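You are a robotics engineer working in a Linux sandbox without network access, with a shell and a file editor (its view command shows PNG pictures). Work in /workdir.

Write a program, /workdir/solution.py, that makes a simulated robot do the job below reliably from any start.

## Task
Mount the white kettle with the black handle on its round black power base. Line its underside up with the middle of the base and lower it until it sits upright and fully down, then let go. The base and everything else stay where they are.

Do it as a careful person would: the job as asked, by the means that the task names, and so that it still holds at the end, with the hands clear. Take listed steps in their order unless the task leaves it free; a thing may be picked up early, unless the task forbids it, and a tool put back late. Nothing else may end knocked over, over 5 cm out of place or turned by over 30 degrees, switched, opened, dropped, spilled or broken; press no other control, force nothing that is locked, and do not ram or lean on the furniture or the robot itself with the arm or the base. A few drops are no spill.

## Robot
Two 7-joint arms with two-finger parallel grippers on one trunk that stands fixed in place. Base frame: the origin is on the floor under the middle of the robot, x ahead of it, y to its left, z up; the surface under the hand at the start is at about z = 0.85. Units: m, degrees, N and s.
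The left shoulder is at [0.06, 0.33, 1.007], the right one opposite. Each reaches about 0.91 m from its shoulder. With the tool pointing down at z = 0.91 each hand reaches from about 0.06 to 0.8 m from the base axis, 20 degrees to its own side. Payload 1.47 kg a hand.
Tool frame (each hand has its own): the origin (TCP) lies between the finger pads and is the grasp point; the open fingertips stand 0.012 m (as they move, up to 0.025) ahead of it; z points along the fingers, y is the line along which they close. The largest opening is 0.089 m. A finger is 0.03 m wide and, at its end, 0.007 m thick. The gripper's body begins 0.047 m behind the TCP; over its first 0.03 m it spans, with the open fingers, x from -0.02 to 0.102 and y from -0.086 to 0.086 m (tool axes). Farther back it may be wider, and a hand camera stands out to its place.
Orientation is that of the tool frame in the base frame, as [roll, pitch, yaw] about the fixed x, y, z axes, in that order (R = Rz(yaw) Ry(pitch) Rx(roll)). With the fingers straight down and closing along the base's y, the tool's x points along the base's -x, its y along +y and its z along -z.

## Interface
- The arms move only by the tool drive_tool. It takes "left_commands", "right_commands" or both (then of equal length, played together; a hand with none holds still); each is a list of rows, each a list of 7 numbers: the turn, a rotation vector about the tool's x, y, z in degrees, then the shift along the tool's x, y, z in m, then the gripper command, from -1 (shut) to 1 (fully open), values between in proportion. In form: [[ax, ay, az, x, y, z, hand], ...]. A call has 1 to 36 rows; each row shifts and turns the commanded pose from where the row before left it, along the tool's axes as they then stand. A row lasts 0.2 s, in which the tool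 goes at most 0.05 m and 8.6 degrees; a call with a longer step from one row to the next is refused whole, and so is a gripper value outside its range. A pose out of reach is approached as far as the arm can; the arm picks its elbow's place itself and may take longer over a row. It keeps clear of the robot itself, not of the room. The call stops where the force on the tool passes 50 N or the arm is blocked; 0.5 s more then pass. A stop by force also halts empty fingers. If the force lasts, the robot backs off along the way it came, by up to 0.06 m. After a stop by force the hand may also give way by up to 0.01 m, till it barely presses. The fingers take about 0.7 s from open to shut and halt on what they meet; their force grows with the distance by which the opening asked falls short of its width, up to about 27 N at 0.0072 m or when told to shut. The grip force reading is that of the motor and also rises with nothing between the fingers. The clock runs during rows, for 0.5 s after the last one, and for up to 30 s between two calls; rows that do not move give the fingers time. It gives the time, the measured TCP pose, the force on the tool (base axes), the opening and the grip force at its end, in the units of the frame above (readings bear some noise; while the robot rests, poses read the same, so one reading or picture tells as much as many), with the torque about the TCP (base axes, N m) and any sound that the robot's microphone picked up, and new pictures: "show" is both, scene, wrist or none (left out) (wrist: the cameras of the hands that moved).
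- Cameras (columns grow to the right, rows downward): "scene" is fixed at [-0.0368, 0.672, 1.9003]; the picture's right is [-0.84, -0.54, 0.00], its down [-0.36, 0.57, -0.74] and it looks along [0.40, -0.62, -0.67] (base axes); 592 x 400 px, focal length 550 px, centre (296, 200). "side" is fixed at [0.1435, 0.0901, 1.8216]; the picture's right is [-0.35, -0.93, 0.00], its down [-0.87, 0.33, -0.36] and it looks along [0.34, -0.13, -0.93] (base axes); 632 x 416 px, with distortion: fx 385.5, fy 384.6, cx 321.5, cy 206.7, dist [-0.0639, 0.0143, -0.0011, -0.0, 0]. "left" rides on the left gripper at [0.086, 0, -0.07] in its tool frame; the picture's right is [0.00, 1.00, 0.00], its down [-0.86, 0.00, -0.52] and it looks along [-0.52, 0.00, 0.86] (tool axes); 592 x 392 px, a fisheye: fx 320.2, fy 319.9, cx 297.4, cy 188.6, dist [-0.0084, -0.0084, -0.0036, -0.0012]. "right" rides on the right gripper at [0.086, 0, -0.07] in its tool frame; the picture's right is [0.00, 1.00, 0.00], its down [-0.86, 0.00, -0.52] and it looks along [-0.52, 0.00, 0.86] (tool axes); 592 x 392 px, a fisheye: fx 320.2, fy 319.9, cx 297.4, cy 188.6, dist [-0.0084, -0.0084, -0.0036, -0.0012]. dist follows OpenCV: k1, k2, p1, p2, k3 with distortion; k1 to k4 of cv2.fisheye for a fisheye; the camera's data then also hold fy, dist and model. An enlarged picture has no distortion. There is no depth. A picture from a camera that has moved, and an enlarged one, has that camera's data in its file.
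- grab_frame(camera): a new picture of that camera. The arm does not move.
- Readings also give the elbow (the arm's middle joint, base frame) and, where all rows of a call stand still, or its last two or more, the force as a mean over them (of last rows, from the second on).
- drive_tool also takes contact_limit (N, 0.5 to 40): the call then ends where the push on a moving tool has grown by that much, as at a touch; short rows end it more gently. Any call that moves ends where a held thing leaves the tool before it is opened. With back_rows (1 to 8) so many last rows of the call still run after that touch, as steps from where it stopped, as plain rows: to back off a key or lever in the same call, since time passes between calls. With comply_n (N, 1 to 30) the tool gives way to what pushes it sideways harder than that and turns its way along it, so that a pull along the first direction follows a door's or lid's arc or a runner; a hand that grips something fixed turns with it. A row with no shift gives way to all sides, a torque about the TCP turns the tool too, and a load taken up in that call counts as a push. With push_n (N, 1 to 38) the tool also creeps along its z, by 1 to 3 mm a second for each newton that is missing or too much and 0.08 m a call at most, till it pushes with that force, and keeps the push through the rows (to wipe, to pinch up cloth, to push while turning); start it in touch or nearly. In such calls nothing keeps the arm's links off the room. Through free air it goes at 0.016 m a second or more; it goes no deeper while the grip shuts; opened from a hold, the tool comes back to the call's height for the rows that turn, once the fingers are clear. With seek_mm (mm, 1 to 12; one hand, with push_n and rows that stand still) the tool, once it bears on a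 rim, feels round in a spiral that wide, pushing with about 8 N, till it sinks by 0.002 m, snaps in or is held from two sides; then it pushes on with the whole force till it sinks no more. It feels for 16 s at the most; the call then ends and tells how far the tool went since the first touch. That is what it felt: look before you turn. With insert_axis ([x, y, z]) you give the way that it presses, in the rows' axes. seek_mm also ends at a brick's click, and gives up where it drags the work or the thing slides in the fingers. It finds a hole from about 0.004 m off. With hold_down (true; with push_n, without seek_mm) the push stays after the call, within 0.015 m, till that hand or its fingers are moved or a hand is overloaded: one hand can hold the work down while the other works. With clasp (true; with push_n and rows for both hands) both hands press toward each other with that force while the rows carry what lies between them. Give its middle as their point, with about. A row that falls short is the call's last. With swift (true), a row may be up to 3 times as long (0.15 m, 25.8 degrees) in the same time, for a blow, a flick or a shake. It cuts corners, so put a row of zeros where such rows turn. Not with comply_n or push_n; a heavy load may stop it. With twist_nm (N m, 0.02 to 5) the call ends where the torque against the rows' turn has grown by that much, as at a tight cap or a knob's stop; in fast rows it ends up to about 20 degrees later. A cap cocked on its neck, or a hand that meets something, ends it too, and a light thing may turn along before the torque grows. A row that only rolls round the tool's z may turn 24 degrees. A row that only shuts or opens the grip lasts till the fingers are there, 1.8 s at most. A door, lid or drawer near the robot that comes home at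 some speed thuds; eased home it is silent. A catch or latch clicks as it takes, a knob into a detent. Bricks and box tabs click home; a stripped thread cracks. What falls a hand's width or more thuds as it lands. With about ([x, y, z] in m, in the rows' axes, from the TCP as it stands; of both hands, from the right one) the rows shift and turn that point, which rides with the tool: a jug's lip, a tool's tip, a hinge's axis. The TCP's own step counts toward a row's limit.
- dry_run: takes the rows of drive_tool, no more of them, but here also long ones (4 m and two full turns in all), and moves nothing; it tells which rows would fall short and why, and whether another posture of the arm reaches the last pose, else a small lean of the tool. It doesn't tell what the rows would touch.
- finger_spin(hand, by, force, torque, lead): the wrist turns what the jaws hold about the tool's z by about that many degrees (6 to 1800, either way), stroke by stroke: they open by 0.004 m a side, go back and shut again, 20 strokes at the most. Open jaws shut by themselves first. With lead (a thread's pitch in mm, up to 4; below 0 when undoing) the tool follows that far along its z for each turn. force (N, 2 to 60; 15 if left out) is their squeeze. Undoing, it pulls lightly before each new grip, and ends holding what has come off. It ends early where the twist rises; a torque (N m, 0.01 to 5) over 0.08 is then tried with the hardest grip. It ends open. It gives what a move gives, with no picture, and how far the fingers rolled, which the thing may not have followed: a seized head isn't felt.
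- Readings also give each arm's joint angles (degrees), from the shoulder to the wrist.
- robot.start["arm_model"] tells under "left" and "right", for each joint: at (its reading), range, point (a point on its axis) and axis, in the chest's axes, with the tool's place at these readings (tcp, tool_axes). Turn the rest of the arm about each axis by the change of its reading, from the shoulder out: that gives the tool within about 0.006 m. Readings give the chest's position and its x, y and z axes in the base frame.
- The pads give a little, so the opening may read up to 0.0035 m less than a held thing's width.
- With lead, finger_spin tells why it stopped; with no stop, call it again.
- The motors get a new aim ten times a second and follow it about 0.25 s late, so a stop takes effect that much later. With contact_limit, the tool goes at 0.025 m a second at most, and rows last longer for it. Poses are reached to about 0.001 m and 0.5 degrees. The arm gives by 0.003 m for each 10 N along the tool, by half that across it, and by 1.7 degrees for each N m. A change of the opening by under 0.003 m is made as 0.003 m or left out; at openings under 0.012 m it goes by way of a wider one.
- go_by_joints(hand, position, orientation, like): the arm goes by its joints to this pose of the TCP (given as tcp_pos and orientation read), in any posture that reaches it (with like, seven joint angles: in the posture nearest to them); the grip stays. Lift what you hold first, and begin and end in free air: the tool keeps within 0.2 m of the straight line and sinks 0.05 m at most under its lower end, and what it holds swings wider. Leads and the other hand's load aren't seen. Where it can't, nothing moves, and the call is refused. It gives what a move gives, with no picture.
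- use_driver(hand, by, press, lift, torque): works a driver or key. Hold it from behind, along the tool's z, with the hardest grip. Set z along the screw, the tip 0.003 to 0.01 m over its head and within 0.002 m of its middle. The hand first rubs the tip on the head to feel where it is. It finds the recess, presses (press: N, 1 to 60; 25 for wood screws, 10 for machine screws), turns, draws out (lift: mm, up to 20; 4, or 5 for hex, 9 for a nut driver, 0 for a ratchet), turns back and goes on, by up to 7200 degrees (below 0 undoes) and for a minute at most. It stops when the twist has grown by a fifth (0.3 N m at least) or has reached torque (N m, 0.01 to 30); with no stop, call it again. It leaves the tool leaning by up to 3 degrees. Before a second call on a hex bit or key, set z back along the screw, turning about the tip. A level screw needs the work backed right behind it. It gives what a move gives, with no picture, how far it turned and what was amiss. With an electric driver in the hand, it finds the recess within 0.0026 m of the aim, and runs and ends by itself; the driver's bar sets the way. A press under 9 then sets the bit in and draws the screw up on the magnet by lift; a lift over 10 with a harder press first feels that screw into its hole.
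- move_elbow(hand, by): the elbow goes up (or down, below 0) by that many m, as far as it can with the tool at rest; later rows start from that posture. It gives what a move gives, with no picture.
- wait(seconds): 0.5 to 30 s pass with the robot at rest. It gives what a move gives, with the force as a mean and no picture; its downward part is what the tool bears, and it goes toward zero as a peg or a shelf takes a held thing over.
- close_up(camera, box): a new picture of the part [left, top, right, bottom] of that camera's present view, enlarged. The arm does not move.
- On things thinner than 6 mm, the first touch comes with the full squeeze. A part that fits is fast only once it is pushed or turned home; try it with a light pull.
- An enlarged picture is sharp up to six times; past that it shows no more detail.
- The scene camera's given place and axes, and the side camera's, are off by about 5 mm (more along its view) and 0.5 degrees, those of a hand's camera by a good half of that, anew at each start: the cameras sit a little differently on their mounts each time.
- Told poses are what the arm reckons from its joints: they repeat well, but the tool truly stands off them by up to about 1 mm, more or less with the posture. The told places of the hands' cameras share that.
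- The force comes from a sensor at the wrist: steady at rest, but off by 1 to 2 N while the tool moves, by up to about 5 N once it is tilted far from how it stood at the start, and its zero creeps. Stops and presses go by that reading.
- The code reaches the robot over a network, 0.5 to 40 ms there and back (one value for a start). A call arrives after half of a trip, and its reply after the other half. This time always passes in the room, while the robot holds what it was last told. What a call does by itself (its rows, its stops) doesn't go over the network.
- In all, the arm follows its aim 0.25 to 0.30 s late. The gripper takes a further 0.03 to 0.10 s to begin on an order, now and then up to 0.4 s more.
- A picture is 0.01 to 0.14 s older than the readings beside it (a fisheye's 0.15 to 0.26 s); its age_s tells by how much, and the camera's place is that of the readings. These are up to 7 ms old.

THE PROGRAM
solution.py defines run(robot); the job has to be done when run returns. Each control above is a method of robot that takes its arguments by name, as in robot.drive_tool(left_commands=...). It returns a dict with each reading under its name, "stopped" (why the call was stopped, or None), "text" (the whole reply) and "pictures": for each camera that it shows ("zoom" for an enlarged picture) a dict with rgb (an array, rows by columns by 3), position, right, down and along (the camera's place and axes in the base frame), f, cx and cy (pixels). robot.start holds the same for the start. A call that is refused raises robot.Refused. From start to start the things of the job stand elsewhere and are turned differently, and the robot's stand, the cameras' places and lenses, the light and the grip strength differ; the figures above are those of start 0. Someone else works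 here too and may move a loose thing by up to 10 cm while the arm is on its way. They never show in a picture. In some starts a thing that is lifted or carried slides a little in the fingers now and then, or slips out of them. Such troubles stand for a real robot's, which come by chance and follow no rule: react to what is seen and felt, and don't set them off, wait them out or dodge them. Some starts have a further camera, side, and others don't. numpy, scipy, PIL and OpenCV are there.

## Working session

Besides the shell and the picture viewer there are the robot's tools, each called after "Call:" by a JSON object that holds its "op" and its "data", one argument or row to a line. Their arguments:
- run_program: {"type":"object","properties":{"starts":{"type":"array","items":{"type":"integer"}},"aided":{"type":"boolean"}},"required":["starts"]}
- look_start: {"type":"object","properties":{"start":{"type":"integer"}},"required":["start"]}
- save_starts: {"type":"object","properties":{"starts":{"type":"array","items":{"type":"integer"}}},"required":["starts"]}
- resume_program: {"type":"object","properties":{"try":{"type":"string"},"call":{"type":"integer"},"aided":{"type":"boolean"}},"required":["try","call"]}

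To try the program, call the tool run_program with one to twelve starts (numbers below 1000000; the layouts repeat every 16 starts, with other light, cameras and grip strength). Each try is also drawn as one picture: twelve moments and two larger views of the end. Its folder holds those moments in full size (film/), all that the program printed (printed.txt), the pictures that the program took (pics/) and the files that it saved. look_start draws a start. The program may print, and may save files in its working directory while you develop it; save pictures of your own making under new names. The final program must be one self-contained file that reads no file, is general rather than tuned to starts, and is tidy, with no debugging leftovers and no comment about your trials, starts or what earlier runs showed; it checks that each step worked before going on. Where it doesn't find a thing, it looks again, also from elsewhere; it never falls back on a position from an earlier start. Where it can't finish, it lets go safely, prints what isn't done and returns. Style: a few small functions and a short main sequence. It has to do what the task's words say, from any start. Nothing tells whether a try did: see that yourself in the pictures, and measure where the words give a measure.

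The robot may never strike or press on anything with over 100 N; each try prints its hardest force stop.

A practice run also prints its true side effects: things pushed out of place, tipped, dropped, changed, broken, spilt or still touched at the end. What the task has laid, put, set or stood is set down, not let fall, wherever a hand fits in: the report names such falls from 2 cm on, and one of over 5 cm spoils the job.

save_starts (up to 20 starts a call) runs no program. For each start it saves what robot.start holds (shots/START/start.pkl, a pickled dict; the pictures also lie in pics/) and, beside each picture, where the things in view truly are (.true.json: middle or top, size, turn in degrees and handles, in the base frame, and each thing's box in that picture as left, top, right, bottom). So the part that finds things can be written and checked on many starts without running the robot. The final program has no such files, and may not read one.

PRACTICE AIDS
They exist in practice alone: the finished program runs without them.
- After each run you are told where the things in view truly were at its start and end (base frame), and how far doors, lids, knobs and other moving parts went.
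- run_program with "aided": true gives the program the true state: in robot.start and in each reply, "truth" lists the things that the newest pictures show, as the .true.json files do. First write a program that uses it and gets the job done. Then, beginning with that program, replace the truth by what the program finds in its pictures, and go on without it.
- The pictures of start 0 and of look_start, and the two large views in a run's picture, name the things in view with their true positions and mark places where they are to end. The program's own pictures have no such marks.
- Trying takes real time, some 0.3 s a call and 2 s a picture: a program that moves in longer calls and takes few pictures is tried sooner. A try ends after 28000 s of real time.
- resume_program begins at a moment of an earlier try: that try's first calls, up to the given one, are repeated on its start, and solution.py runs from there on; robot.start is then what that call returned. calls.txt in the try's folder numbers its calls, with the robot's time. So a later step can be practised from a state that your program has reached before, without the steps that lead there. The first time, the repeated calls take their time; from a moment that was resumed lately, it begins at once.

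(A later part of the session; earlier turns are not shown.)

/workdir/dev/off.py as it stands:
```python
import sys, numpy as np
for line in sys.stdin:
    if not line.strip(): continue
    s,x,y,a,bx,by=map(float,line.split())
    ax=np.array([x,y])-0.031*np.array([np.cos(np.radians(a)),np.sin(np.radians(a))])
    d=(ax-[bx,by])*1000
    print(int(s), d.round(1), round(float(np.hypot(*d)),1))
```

View /workdir/runs/036_start8003/film.png

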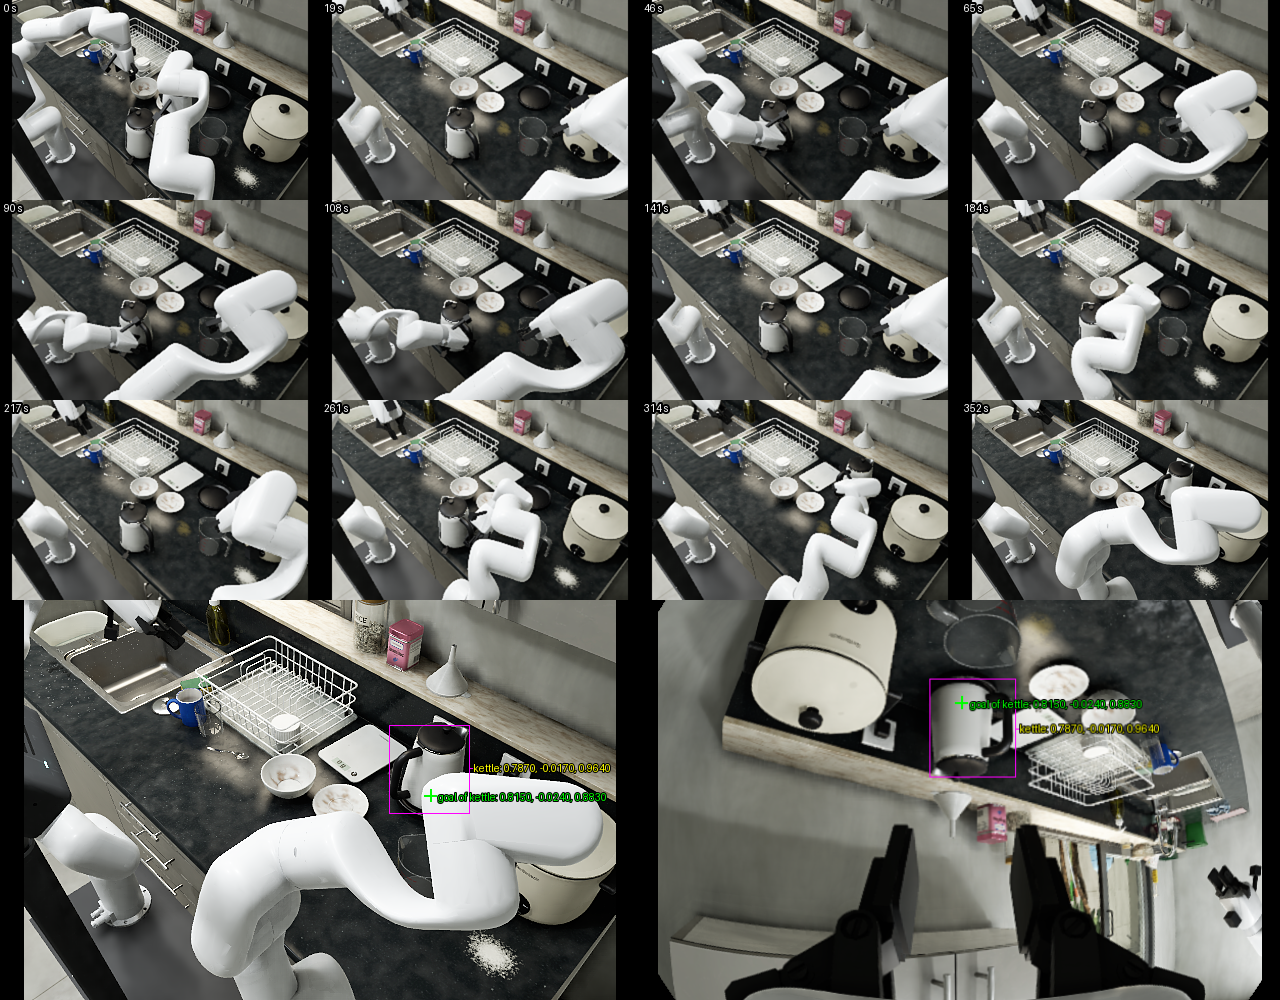

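View /workdir/runs/036_start142/film.png

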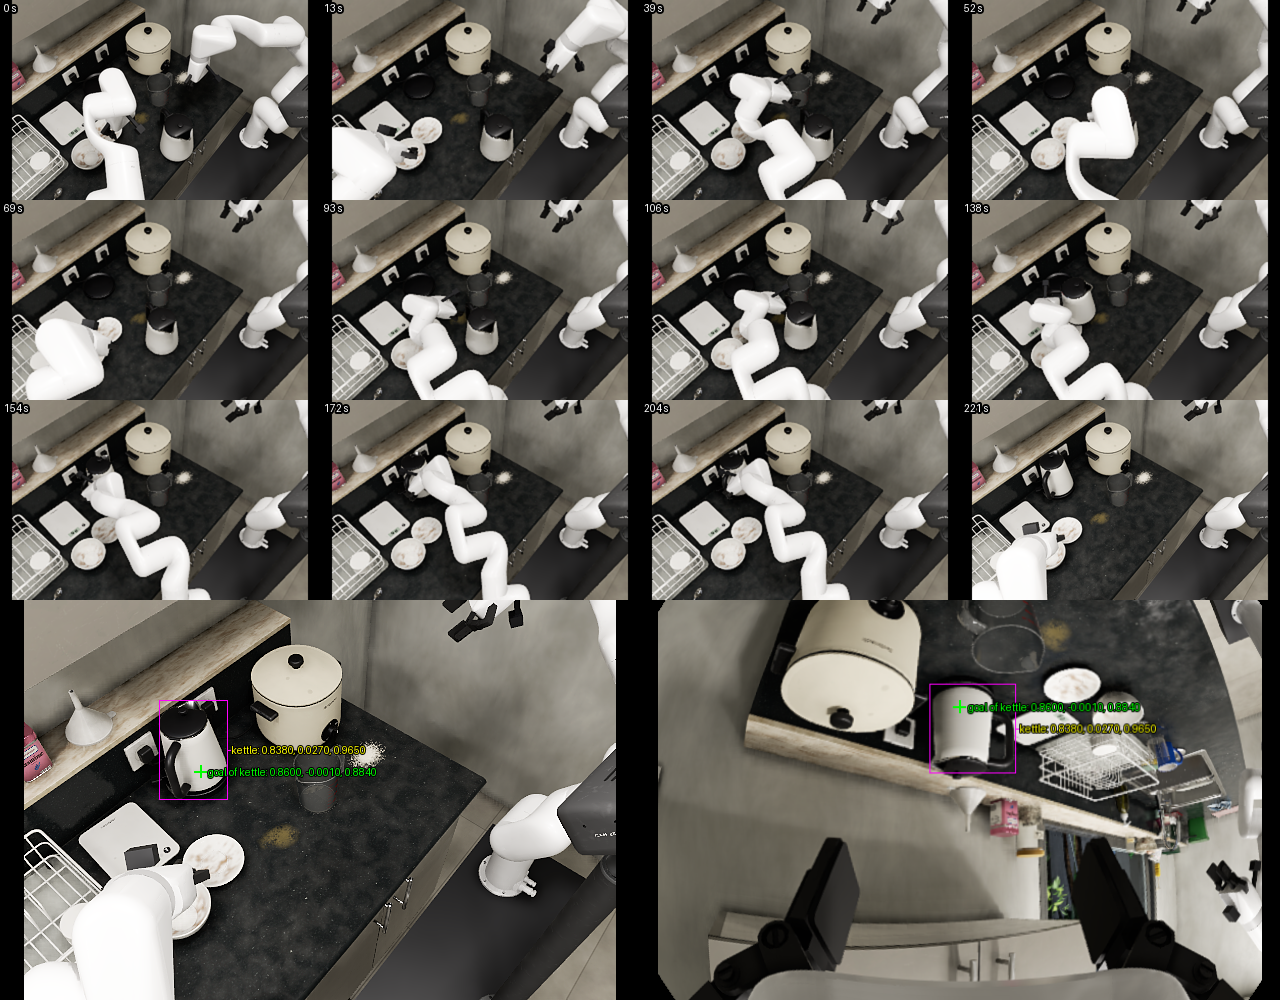

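Call:
{"op": "run_program", "data": {
  "starts": [31408,52721,77778,90131,123460,234565,345670,456792,567897,678906,789019,890126],
  "aided": false
}}

```text
start 31408: the program ran to its end; ended at 174 s after 104 calls; force stops 0; side effects: none; picture: runs/037_start31408/film.png
truly, at the start (base frame, m): kettle middle [0.343, -0.019, 0.948], turned 58.0 degrees; kettle base top [0.808, 0.049, 0.867], turned -166.0 degrees; kettle lid middle [0.327, -0.043, 1.049], turned to -0.0 degrees (shut 0.0, open 82.0); kettle switch middle [0.437, -0.05, 0.872], turned to -0.0 degrees (shut 0.0, open 14.0); measuring jug middle [0.548, -0.215, 0.922], turned -90.0 degrees; saucer middle [0.615, 0.117, 0.86], turned -90.0 degrees; rice bowl middle [0.565, 0.265, 0.884], turned -90.0 degrees; kitchen scale tare button middle [0.725, 0.175, 0.869], slid to -0.0 (shut 0.0, open 0.002); electric pot heat dial middle [0.643, -0.38, 0.902], turned to 210.0 degrees (shut 210.0, open 0.0)
truly, at the end (base frame, m): kettle middle [0.791, 0.073, 0.964], turned 121.0 degrees; kettle base top [0.808, 0.049, 0.867], turned -166.0 degrees
truly, parts that move: kettle lid turns from 0 (shut) to 82 (open) degrees: -0 at the start, -0 to -0 on the way, -0 at the end; kettle switch turns from 0 (shut) to 14 (open) degrees: -0 at the start, -0 to -0 on the way, 0 at the end; kitchen scale tare button slides from 0 (shut) to 2 (open) mm: -0 at the start, -0 to -0 on the way, -0 at the end; electric pot heat dial turns from 210 (shut) to 0 (open) degrees: 210 at the start, 210 to 210 on the way, 210 at the end
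Attempt 1: the kettle has been moved.
The kettle sits on its base.

start 52721: the program ran to its end; ended at 148 s after 87 calls; force stops 0; side effects: none; picture: runs/037_start52721/film.png
truly, at the start (base frame, m): kettle middle [0.3, 0.052, 0.948], turned -94.0 degrees; kettle base top [0.74, 0.028, 0.867], turned -90.0 degrees; kettle lid middle [0.302, 0.079, 1.049], turned to -0.0 degrees (shut 0.0, open 82.0); measuring jug middle [0.548, -0.165, 0.922], turned -90.0 degrees; kettle switch middle [0.202, 0.034, 0.872], turned to -0.0 degrees (shut 0.0, open 14.0); rice bowl middle [0.565, 0.315, 0.884], turned -90.0 degrees; saucer middle [0.615, 0.167, 0.86], turned -90.0 degrees; electric pot heat dial middle [0.643, -0.33, 0.902], turned to 210.0 degrees (shut 210.0, open 0.0); kitchen scale tare button middle [0.725, 0.221, 0.869], slid to -0.0 (shut 0.0, open 0.002)
truly, at the end (base frame, m): kettle middle [0.711, 0.024, 0.964], turned -175.0 degrees
truly, parts that move: kettle lid turns from 0 (shut) to 82 (open) degrees: -0 at the start, -0 to -0 on the way, -0 at the end; kettle switch turns from 0 (shut) to 14 (open) degrees: -0 at the start, -0 to -0 on the way, 0 at the end; electric pot heat dial turns from 210 (shut) to 0 (open) degrees: 210 at the start, 210 to 210 on the way, 210 at the end; kitchen scale tare button slides from 0 (shut) to 2 (open) mm: -0 at the start, -0 to -0 on the way, -0 at the end
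The kettle sits on its base.

start 77778: the program ran to its end; ended at 123 s after 81 calls; force stops 0; side effects: none; picture: runs/037_start77778/film.png
truly, at the start (base frame, m): kettle middle [0.42, 0.104, 0.948], turned -88.0 degrees; kettle base top [0.74, 0.028, 0.867], turned -90.0 degrees; kettle lid middle [0.42, 0.132, 1.049], turned to -0.0 degrees (shut 0.0, open 82.0); measuring jug middle [0.548, -0.165, 0.922], turned -90.0 degrees; kettle switch middle [0.325, 0.076, 0.872], turned to -0.0 degrees (shut 0.0, open 14.0); rice bowl middle [0.565, 0.315, 0.884], turned -90.0 degrees; saucer middle [0.615, 0.167, 0.86], turned -90.0 degrees; electric pot heat dial middle [0.643, -0.33, 0.902], turned to 210.0 degrees (shut 210.0, open 0.0)
truly, at the end (base frame, m): kettle middle [0.708, 0.025, 0.964], turned -173.0 degrees
truly, parts that move: kettle lid turns from 0 (shut) to 82 (open) degrees: -0 at the start, -0 to -0 on the way, -0 at the end; kettle switch turns from 0 (shut) to 14 (open) degrees: -0 at the start, -0 to -0 on the way, 0 at the end; electric pot heat dial turns from 210 (shut) to 0 (open) degrees: 210 at the start, 210 to 210 on the way, 210 at the end; kitchen scale tare button slides from 0 (shut) to 2 (open) mm: -0 at the start, -0 to -0 on the way, -0 at the end
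The kettle sits on its base.

start 90131: the program ran to its end; ended at 160 s after 100 calls; force stops 0; side effects: none; picture: runs/037_start90131/film.png
truly, at the start (base frame, m): kettle middle [0.324, -0.01, 0.948], turned -101.0 degrees; kettle base top [0.815, -0.024, 0.869], turned -126.0 degrees; kettle lid middle [0.33, 0.017, 1.049], turned to -0.0 degrees (shut 0.0, open 82.0); measuring jug middle [0.548, -0.215, 0.922], turned -90.0 degrees; kettle switch middle [0.225, -0.015, 0.872], turned to -0.0 degrees (shut 0.0, open 14.0); rice bowl middle [0.565, 0.265, 0.884], turned -90.0 degrees; saucer middle [0.615, 0.117, 0.86], turned -90.0 degrees; electric pot heat dial middle [0.643, -0.38, 0.902], turned to 210.0 degrees (shut 210.0, open 0.0)
truly, at the end (base frame, m): kettle middle [0.79, -0.034, 0.964], turned -154.0 degrees; kettle base top [0.815, -0.024, 0.867], turned -126.0 degrees
truly, parts that move: kettle lid turns from 0 (shut) to 82 (open) degrees: -0 at the start, -0 to -0 on the way, -0 at the end; kettle switch turns from 0 (shut) to 14 (open) degrees: -0 at the start, -0 to -0 on the way, 0 at the end; electric pot heat dial turns from 210 (shut) to 0 (open) degrees: 210 at the start, 210 to 210 on the way, 210 at the end; kitchen scale tare button slides from 0 (shut) to 2 (open) mm: -0 at the start, -0 to -0 on the way, -0 at the end
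The kettle sits on its base.

start 123460: the program ran to its end; ended at 315 s after 201 calls; force stops 0; side effects: none; picture: runs/037_start123460/film.png
truly, at the start (base frame, m): kettle middle [0.325, 0.141, 0.948], turned -171.0 degrees; kettle base top [0.833, 0.059, 0.867], turned 48.0 degrees; kettle lid middle [0.353, 0.145, 1.049], turned to -0.0 degrees (shut 0.0, open 82.0); measuring jug middle [0.548, -0.115, 0.922], turned -90.0 degrees; kettle switch middle [0.286, 0.233, 0.872], turned to -0.0 degrees (shut 0.0, open 14.0); rice bowl middle [0.565, 0.365, 0.884], turned -90.0 degrees; saucer middle [0.615, 0.217, 0.86], turned -90.0 degrees; electric pot heat dial middle [0.643, -0.28, 0.902], turned to 210.0 degrees (shut 210.0, open 0.0); kitchen scale tare button middle [0.725, 0.271, 0.869], slid to -0.0 (shut 0.0, open 0.002)
truly, at the end (base frame, m): kettle middle [0.806, 0.076, 0.964], turned 159.0 degrees; kettle base top [0.83, 0.068, 0.867], turned 45.0 degrees
truly, parts that move: kettle lid turns from 0 (shut) to 82 (open) degrees: -0 at the start, -0 to -0 on the way, -0 at the end; kettle switch turns from 0 (shut) to 14 (open) degrees: -0 at the start, -0 to -0 on the way, 0 at the end; electric pot heat dial turns from 210 (shut) to 0 (open) degrees: 210 at the start, 210 to 210 on the way, 210 at the end; kitchen scale tare button slides from 0 (shut) to 2 (open) mm: -0 at the start, -0 to -0 on the way, -0 at the end
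Attempt 1: the kettle has been moved.
Attempt 2: the handle slipped in the fingers.
The kettle sits on its base.

start 234565: the program ran to its end; ended at 145 s after 89 calls; force stops 0; side effects: none; picture: runs/037_start234565/film.png
truly, at the start (base frame, m): kettle middle [0.335, 0.144, 0.948], turned 7.0 degrees; kettle base top [0.74, 0.078, 0.867], turned -90.0 degrees; kettle lid middle [0.307, 0.141, 1.049], turned to -0.0 degrees (shut 0.0, open 82.0); measuring jug middle [0.548, -0.115, 0.922], turned -90.0 degrees; kettle switch middle [0.371, 0.051, 0.872], turned to -0.0 degrees (shut 0.0, open 14.0); electric pot heat dial middle [0.643, -0.28, 0.902], turned to 210.0 degrees (shut 210.0, open 0.0); rice bowl middle [0.565, 0.365, 0.884], turned -90.0 degrees; saucer middle [0.615, 0.217, 0.86], turned -90.0 degrees; electric pot lid middle [0.773, -0.28, 1.065], turned -90.0 degrees
truly, at the end (base frame, m): kettle middle [0.727, 0.043, 0.964], turned -109.0 degrees; kettle base top [0.74, 0.077, 0.867], turned -90.0 degrees
truly, parts that move: kettle lid turns from 0 (shut) to 82 (open) degrees: -0 at the start, -0 to -0 on the way, -0 at the end; kettle switch turns from 0 (shut) to 14 (open) degrees: -0 at the start, -0 to -0 on the way, 0 at the end; electric pot heat dial turns from 210 (shut) to 0 (open) degrees: 210 at the start, 210 to 210 on the way, 210 at the end; kitchen scale tare button slides from 0 (shut) to 2 (open) mm: -0 at the start, -0 to -0 on the way, -0 at the end
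The kettle sits on its base.

start 345670: the program ran to its end; ended at 166 s after 99 calls; force stops 0; side effects: none; picture: runs/037_start345670/film.png
truly, at the start (base frame, m): kettle middle [0.317, 0.101, 0.948], turned 83.0 degrees; kettle base top [0.692, -0.036, 0.867], turned -19.0 degrees; kettle lid middle [0.313, 0.073, 1.049], turned to -0.0 degrees (shut 0.0, open 82.0); measuring jug middle [0.498, -0.165, 0.922], turned -90.0 degrees; kettle switch middle [0.416, 0.113, 0.872], turned to -0.0 degrees (shut 0.0, open 14.0); rice bowl middle [0.515, 0.315, 0.884], turned -90.0 degrees; saucer middle [0.565, 0.167, 0.86], turned -90.0 degrees; electric pot heat dial middle [0.593, -0.33, 0.902], turned to 210.0 degrees (shut 210.0, open 0.0); kettle base middle [0.692, -0.036, 0.861], turned -19.0 degrees; electric pot lid middle [0.723, -0.33, 1.065], turned -90.0 degrees; kitchen scale tare button middle [0.675, 0.221, 0.869], slid to -0.0 (shut 0.0, open 0.002); electric pot middle [0.723, -0.33, 0.945], turned -90.0 degrees
truly, at the end (base frame, m): kettle middle [0.677, -0.012, 0.964], turned 116.0 degrees; kettle base top [0.692, -0.036, 0.867], turned -19.0 degrees
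truly, parts that move: kettle lid turns from 0 (shut) to 82 (open) degrees: -0 at the start, -0 to -0 on the way, -0 at the end; kettle switch turns from 0 (shut) to 14 (open) degrees: -0 at the start, -0 to -0 on the way, 0 at the end; electric pot heat dial turns from 210 (shut) to 0 (open) degrees: 210 at the start, 210 to 210 on the way, 210 at the end; kitchen scale tare button slides from 0 (shut) to 2 (open) mm: -0 at the start, -0 to -0 on the way, -0 at the end
Attempt 1: the kettle has been moved.
The kettle sits on its base.

start 456792: the program ran to its end; ended at 168 s after 105 calls; force stops 0; side effects: none; picture: runs/037_start456792/film.png
truly, at the start (base frame, m): kettle middle [0.268, 0.08, 0.948], turned 5.0 degrees; kettle base top [0.773, 0.048, 0.867], turned -110.0 degrees; measuring jug middle [0.498, -0.115, 0.922], turned -90.0 degrees; kettle lid middle [0.24, 0.078, 1.049], turned to -0.0 degrees (shut 0.0, open 82.0); kettle switch middle [0.301, -0.014, 0.872], turned to -0.0 degrees (shut 0.0, open 14.0); rice bowl middle [0.515, 0.365, 0.884], turned -90.0 degrees; saucer middle [0.565, 0.217, 0.86], turned -90.0 degrees; electric pot heat dial middle [0.593, -0.28, 0.902], turned to 210.0 degrees (shut 210.0, open 0.0); electric pot lid middle [0.723, -0.28, 1.065], turned -90.0 degrees; kitchen scale tare button middle [0.675, 0.271, 0.869], slid to -0.0 (shut 0.0, open 0.002); electric pot middle [0.723, -0.28, 0.945], turned -90.0 degrees; ramekin middle [0.648, 0.525, 0.901], turned -90.0 degrees
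truly, at the end (base frame, m): kettle middle [0.751, 0.03, 0.964], turned -145.0 degrees; kettle base top [0.773, 0.048, 0.867], turned -110.0 degrees
truly, parts that move: kettle lid turns from 0 (shut) to 82 (open) degrees: -0 at the start, -0 to -0 on the way, -0 at the end; kettle switch turns from 0 (shut) to 14 (open) degrees: -0 at the start, -0 to -0 on the way, 0 at the end; electric pot heat dial turns from 210 (shut) to 0 (open) degrees: 210 at the start, 210 to 210 on the way, 210 at the end; kitchen scale tare button slides from 0 (shut) to 2 (open) mm: -0 at the start, -0 to -0 on the way, -0 at the end
The kettle sits on its base.

start 567897: the program ran to its end; ended at 260 s after 148 calls; force stops 0; side effects: none; picture: runs/037_start567897/film.png
truly, at the start (base frame, m): kettle middle [0.338, 0.158, 0.948], turned 77.0 degrees; kettle base top [0.846, 0.139, 0.867], turned 179.0 degrees; kettle lid middle [0.331, 0.13, 1.049], turned to -0.0 degrees (shut 0.0, open 82.0); electric pot heat dial middle [0.643, -0.28, 0.902], turned to 210.0 degrees (shut 210.0, open 0.0); electric pot lid middle [0.773, -0.28, 1.065], turned -90.0 degrees; kettle switch middle [0.437, 0.16, 0.872], turned to -0.0 degrees (shut 0.0, open 14.0); measuring jug middle [0.548, -0.115, 0.922], turned -90.0 degrees; electric pot middle [0.773, -0.28, 0.945], turned -90.0 degrees; rice bowl middle [0.565, 0.365, 0.884], turned -90.0 degrees; saucer middle [0.615, 0.217, 0.86], turned -90.0 degrees; kitchen scale tare button middle [0.725, 0.271, 0.869], slid to -0.0 (shut 0.0, open 0.002)
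truly, at the end (base frame, m): kettle middle [0.844, 0.113, 0.964], turned -94.0 degrees; kettle base top [0.846, 0.139, 0.867], turned 179.0 degrees
truly, parts that move: kettle lid turns from 0 (shut) to 82 (open) degrees: -0 at the start, -0 to -0 on the way, -0 at the end; electric pot heat dial turns from 210 (shut) to 0 (open) degrees: 210 at the start, 210 to 210 on the way, 210 at the end; kettle switch turns from 0 (shut) to 14 (open) degrees: -0 at the start, -0 to -0 on the way, 0 at the end; kitchen scale tare button slides from 0 (shut) to 2 (open) mm: -0 at the start, -0 to -0 on the way, -0 at the end
Attempt 1: the way to the base is blocked.
The kettle sits on its base.

start 678906: the program ran to its end; ended at 152 s after 100 calls; force stops 0; side effects: none; picture: runs/037_start678906/film.png
truly, at the start (base frame, m): kettle middle [0.323, 0.092, 0.948], turned 60.0 degrees; kettle base top [0.82, 0.011, 0.868], turned -151.0 degrees; kettle lid middle [0.308, 0.068, 1.049], turned to -0.0 degrees (shut 0.0, open 82.0); kettle switch middle [0.418, 0.065, 0.872], turned to -0.0 degrees (shut 0.0, open 14.0); rice bowl middle [0.565, 0.265, 0.884], turned -90.0 degrees; measuring jug middle [0.548, -0.215, 0.922], turned -90.0 degrees; saucer middle [0.615, 0.117, 0.86], turned -90.0 degrees; kitchen scale tare button middle [0.725, 0.171, 0.869], slid to -0.0 (shut 0.0, open 0.002); teaspoon middle [0.535, 0.505, 0.857], turned -68.0 degrees; ramekin middle [0.698, 0.425, 0.901], turned -90.0 degrees
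truly, at the end (base frame, m): kettle middle [0.806, 0.038, 0.964], turned 118.0 degrees; kettle base top [0.82, 0.011, 0.867], turned -151.0 degrees
truly, parts that move: kettle lid turns from 0 (shut) to 82 (open) degrees: -0 at the start, -0 to -0 on the way, -0 at the end; kettle switch turns from 0 (shut) to 14 (open) degrees: -0 at the start, -0 to -0 on the way, 0 at the end; kitchen scale tare button slides from 0 (shut) to 2 (open) mm: -0 at the start, -0 to -0 on the way, -0 at the end
The kettle sits on its base.

start 789019: the program ran to its end; ended at 186 s after 138 calls; force stops 0; side effects: none; picture: runs/037_start789019/film.png
truly, at the start (base frame, m): kettle middle [0.408, 0.135, 0.948], turned -54.0 degrees; kettle base top [0.9, 0.081, 0.867], turned -164.0 degrees; kettle lid middle [0.392, 0.158, 1.049], turned to -0.0 degrees (shut 0.0, open 82.0); electric pot heat dial middle [0.693, -0.28, 0.902], turned to 210.0 degrees (shut 210.0, open 0.0); electric pot lid middle [0.823, -0.28, 1.065], turned -90.0 degrees; measuring jug middle [0.598, -0.115, 0.922], turned -90.0 degrees; electric pot middle [0.823, -0.28, 0.945], turned -90.0 degrees; kettle switch middle [0.344, 0.058, 0.872], turned to -0.0 degrees (shut 0.0, open 14.0)
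truly, at the end (base frame, m): kettle middle [0.882, 0.055, 0.964], turned -122.0 degrees
truly, parts that move: kettle lid turns from 0 (shut) to 82 (open) degrees: -0 at the start, -0 to -0 on the way, -0 at the end; electric pot heat dial turns from 210 (shut) to 0 (open) degrees: 210 at the start, 210 to 210 on the way, 210 at the end; kettle switch turns from 0 (shut) to 14 (open) degrees: -0 at the start, -0 to -0 on the way, 0 at the end; kitchen scale tare button slides from 0 (shut) to 2 (open) mm: -0 at the start, -0 to -0 on the way, -0 at the end
The kettle sits on its base.

start 890126: the program ran to its end; ended at 191 s after 144 calls; force stops 0; side effects: none; picture: runs/037_start890126/film.png
truly, at the start (base frame, m): kettle middle [0.33, 0.005, 0.948], turned -18.0 degrees; kettle base top [0.859, -0.003, 0.867], turned -158.0 degrees; kettle lid middle [0.303, 0.014, 1.049], turned to -0.0 degrees (shut 0.0, open 82.0); kettle switch middle [0.323, -0.094, 0.872], turned to -0.0 degrees (shut 0.0, open 14.0); measuring jug middle [0.548, -0.165, 0.922], turned -90.0 degrees; rice bowl middle [0.565, 0.315, 0.884], turned -90.0 degrees; saucer middle [0.615, 0.167, 0.86], turned -90.0 degrees; electric pot heat dial middle [0.643, -0.33, 0.902], turned to 210.0 degrees (shut 210.0, open 0.0); kitchen scale tare button middle [0.725, 0.221, 0.869], slid to -0.0 (shut 0.0, open 0.002)
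truly, at the end (base frame, m): kettle middle [0.839, 0.019, 0.964], turned 118.0 degrees; kettle base top [0.86, -0.006, 0.867], turned -151.0 degrees
truly, parts that move: kettle lid turns from 0 (shut) to 82 (open) degrees: -0 at the start, -0 to -0 on the way, -0 at the end; kettle switch turns from 0 (shut) to 14 (open) degrees: -0 at the start, -0 to -0 on the way, 0 at the end; electric pot heat dial turns from 210 (shut) to 0 (open) degrees: 210 at the start, 210 to 210 on the way, 210 at the end; kitchen scale tare button slides from 0 (shut) to 2 (open) mm: -0 at the start, -0 to -0 on the way, -0 at the end
The kettle sits on its base.
```

```bash
cd /workdir && python3 dev/off.py <<'E'
31408 0.791 0.073 121 0.808 0.049
52721 0.711 0.024 -175 0.74 0.028
77778 0.708 0.025 -173 0.74 0.028
90131 0.79 -0.034 -154 0.815 -0.024
123460 0.806 0.076 159 0.83 0.068
234565 0.727 0.043 -109 0.74 0.077
345670 0.677 -0.012 116 0.692 -0.036
456792 0.751 0.03 -145 0.773 0.048
567897 0.844 0.113 -94 0.846 0.139
678906 0.806 0.038 118 0.82 0.011
789019 0.882 0.055 -122 0.9 0.081
890126 0.839 0.019 118 0.86 -0.006
E
grep -h Attempt runs/03[467]_start*/printed.txt | sed 's/Attempt [0-9]*: //' | sort | uniq -c; grep -l "been moved" runs/03[467]_start*/printed.txt | wc -l; grep -l slipped runs/03[467]_start*/printed.txt | wc -l; grep -l Attempt runs/03[467]_start*/printed.txt | wc -l; cmp solution.py runs/037_start890126/solution.py && echo same
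```

```text
31408 [-1.  -2.6] 2.8
52721 [ 1.9 -1.3] 2.3
77778 [-1.2  0.8] 1.5
90131 [2.9 3.6] 4.6
123460 [ 4.9 -3.1] 5.8
234565 [-2.9 -4.7] 5.5
345670 [-1.4 -3.9] 4.1
456792 [ 3.4 -0.2] 3.4
567897 [0.2 4.9] 4.9
678906 [ 0.6 -0.4] 0.7
789019 [-1.6  0.3] 1.6
890126 [-6.4 -2.4] 6.9
      3 the handle slipped in the fingers.
      8 the kettle has been moved.
      1 the way to the base is blocked.
8
2
9
same
```

View /workdir/runs/037_start567897/film.png

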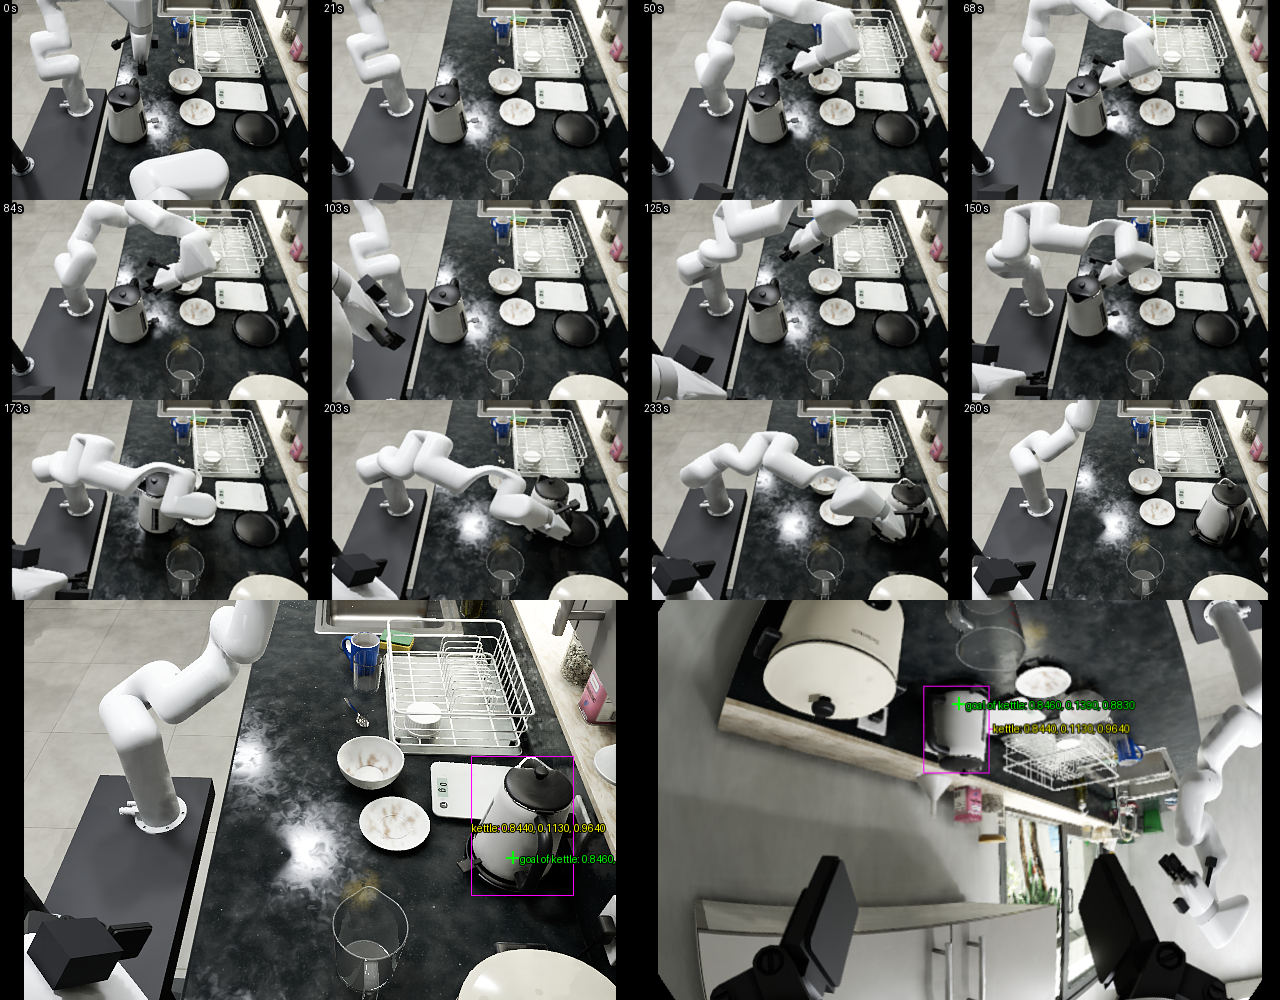

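View /workdir/runs/037_start123460/film.png

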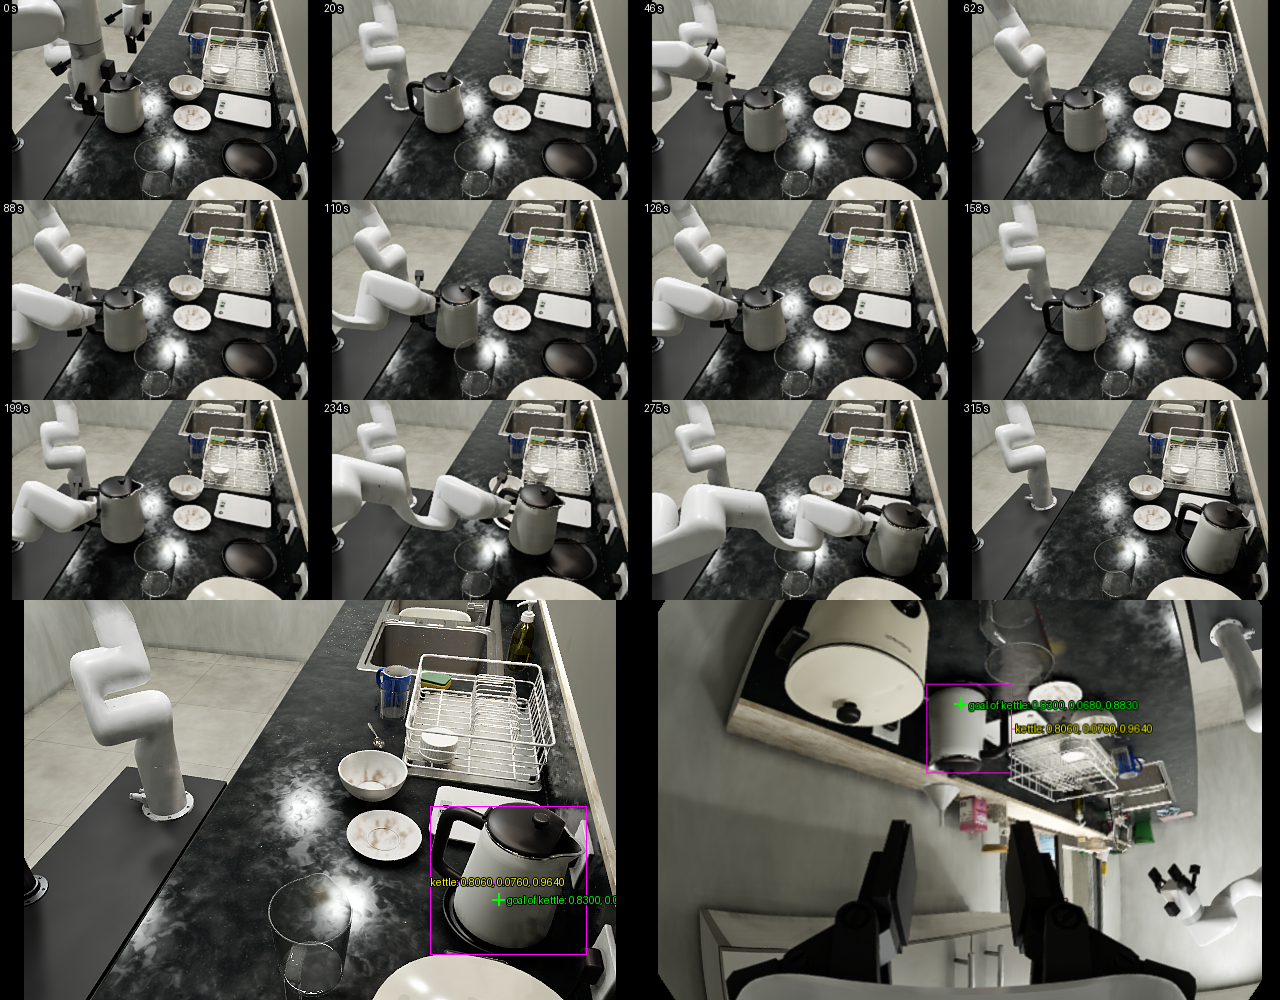

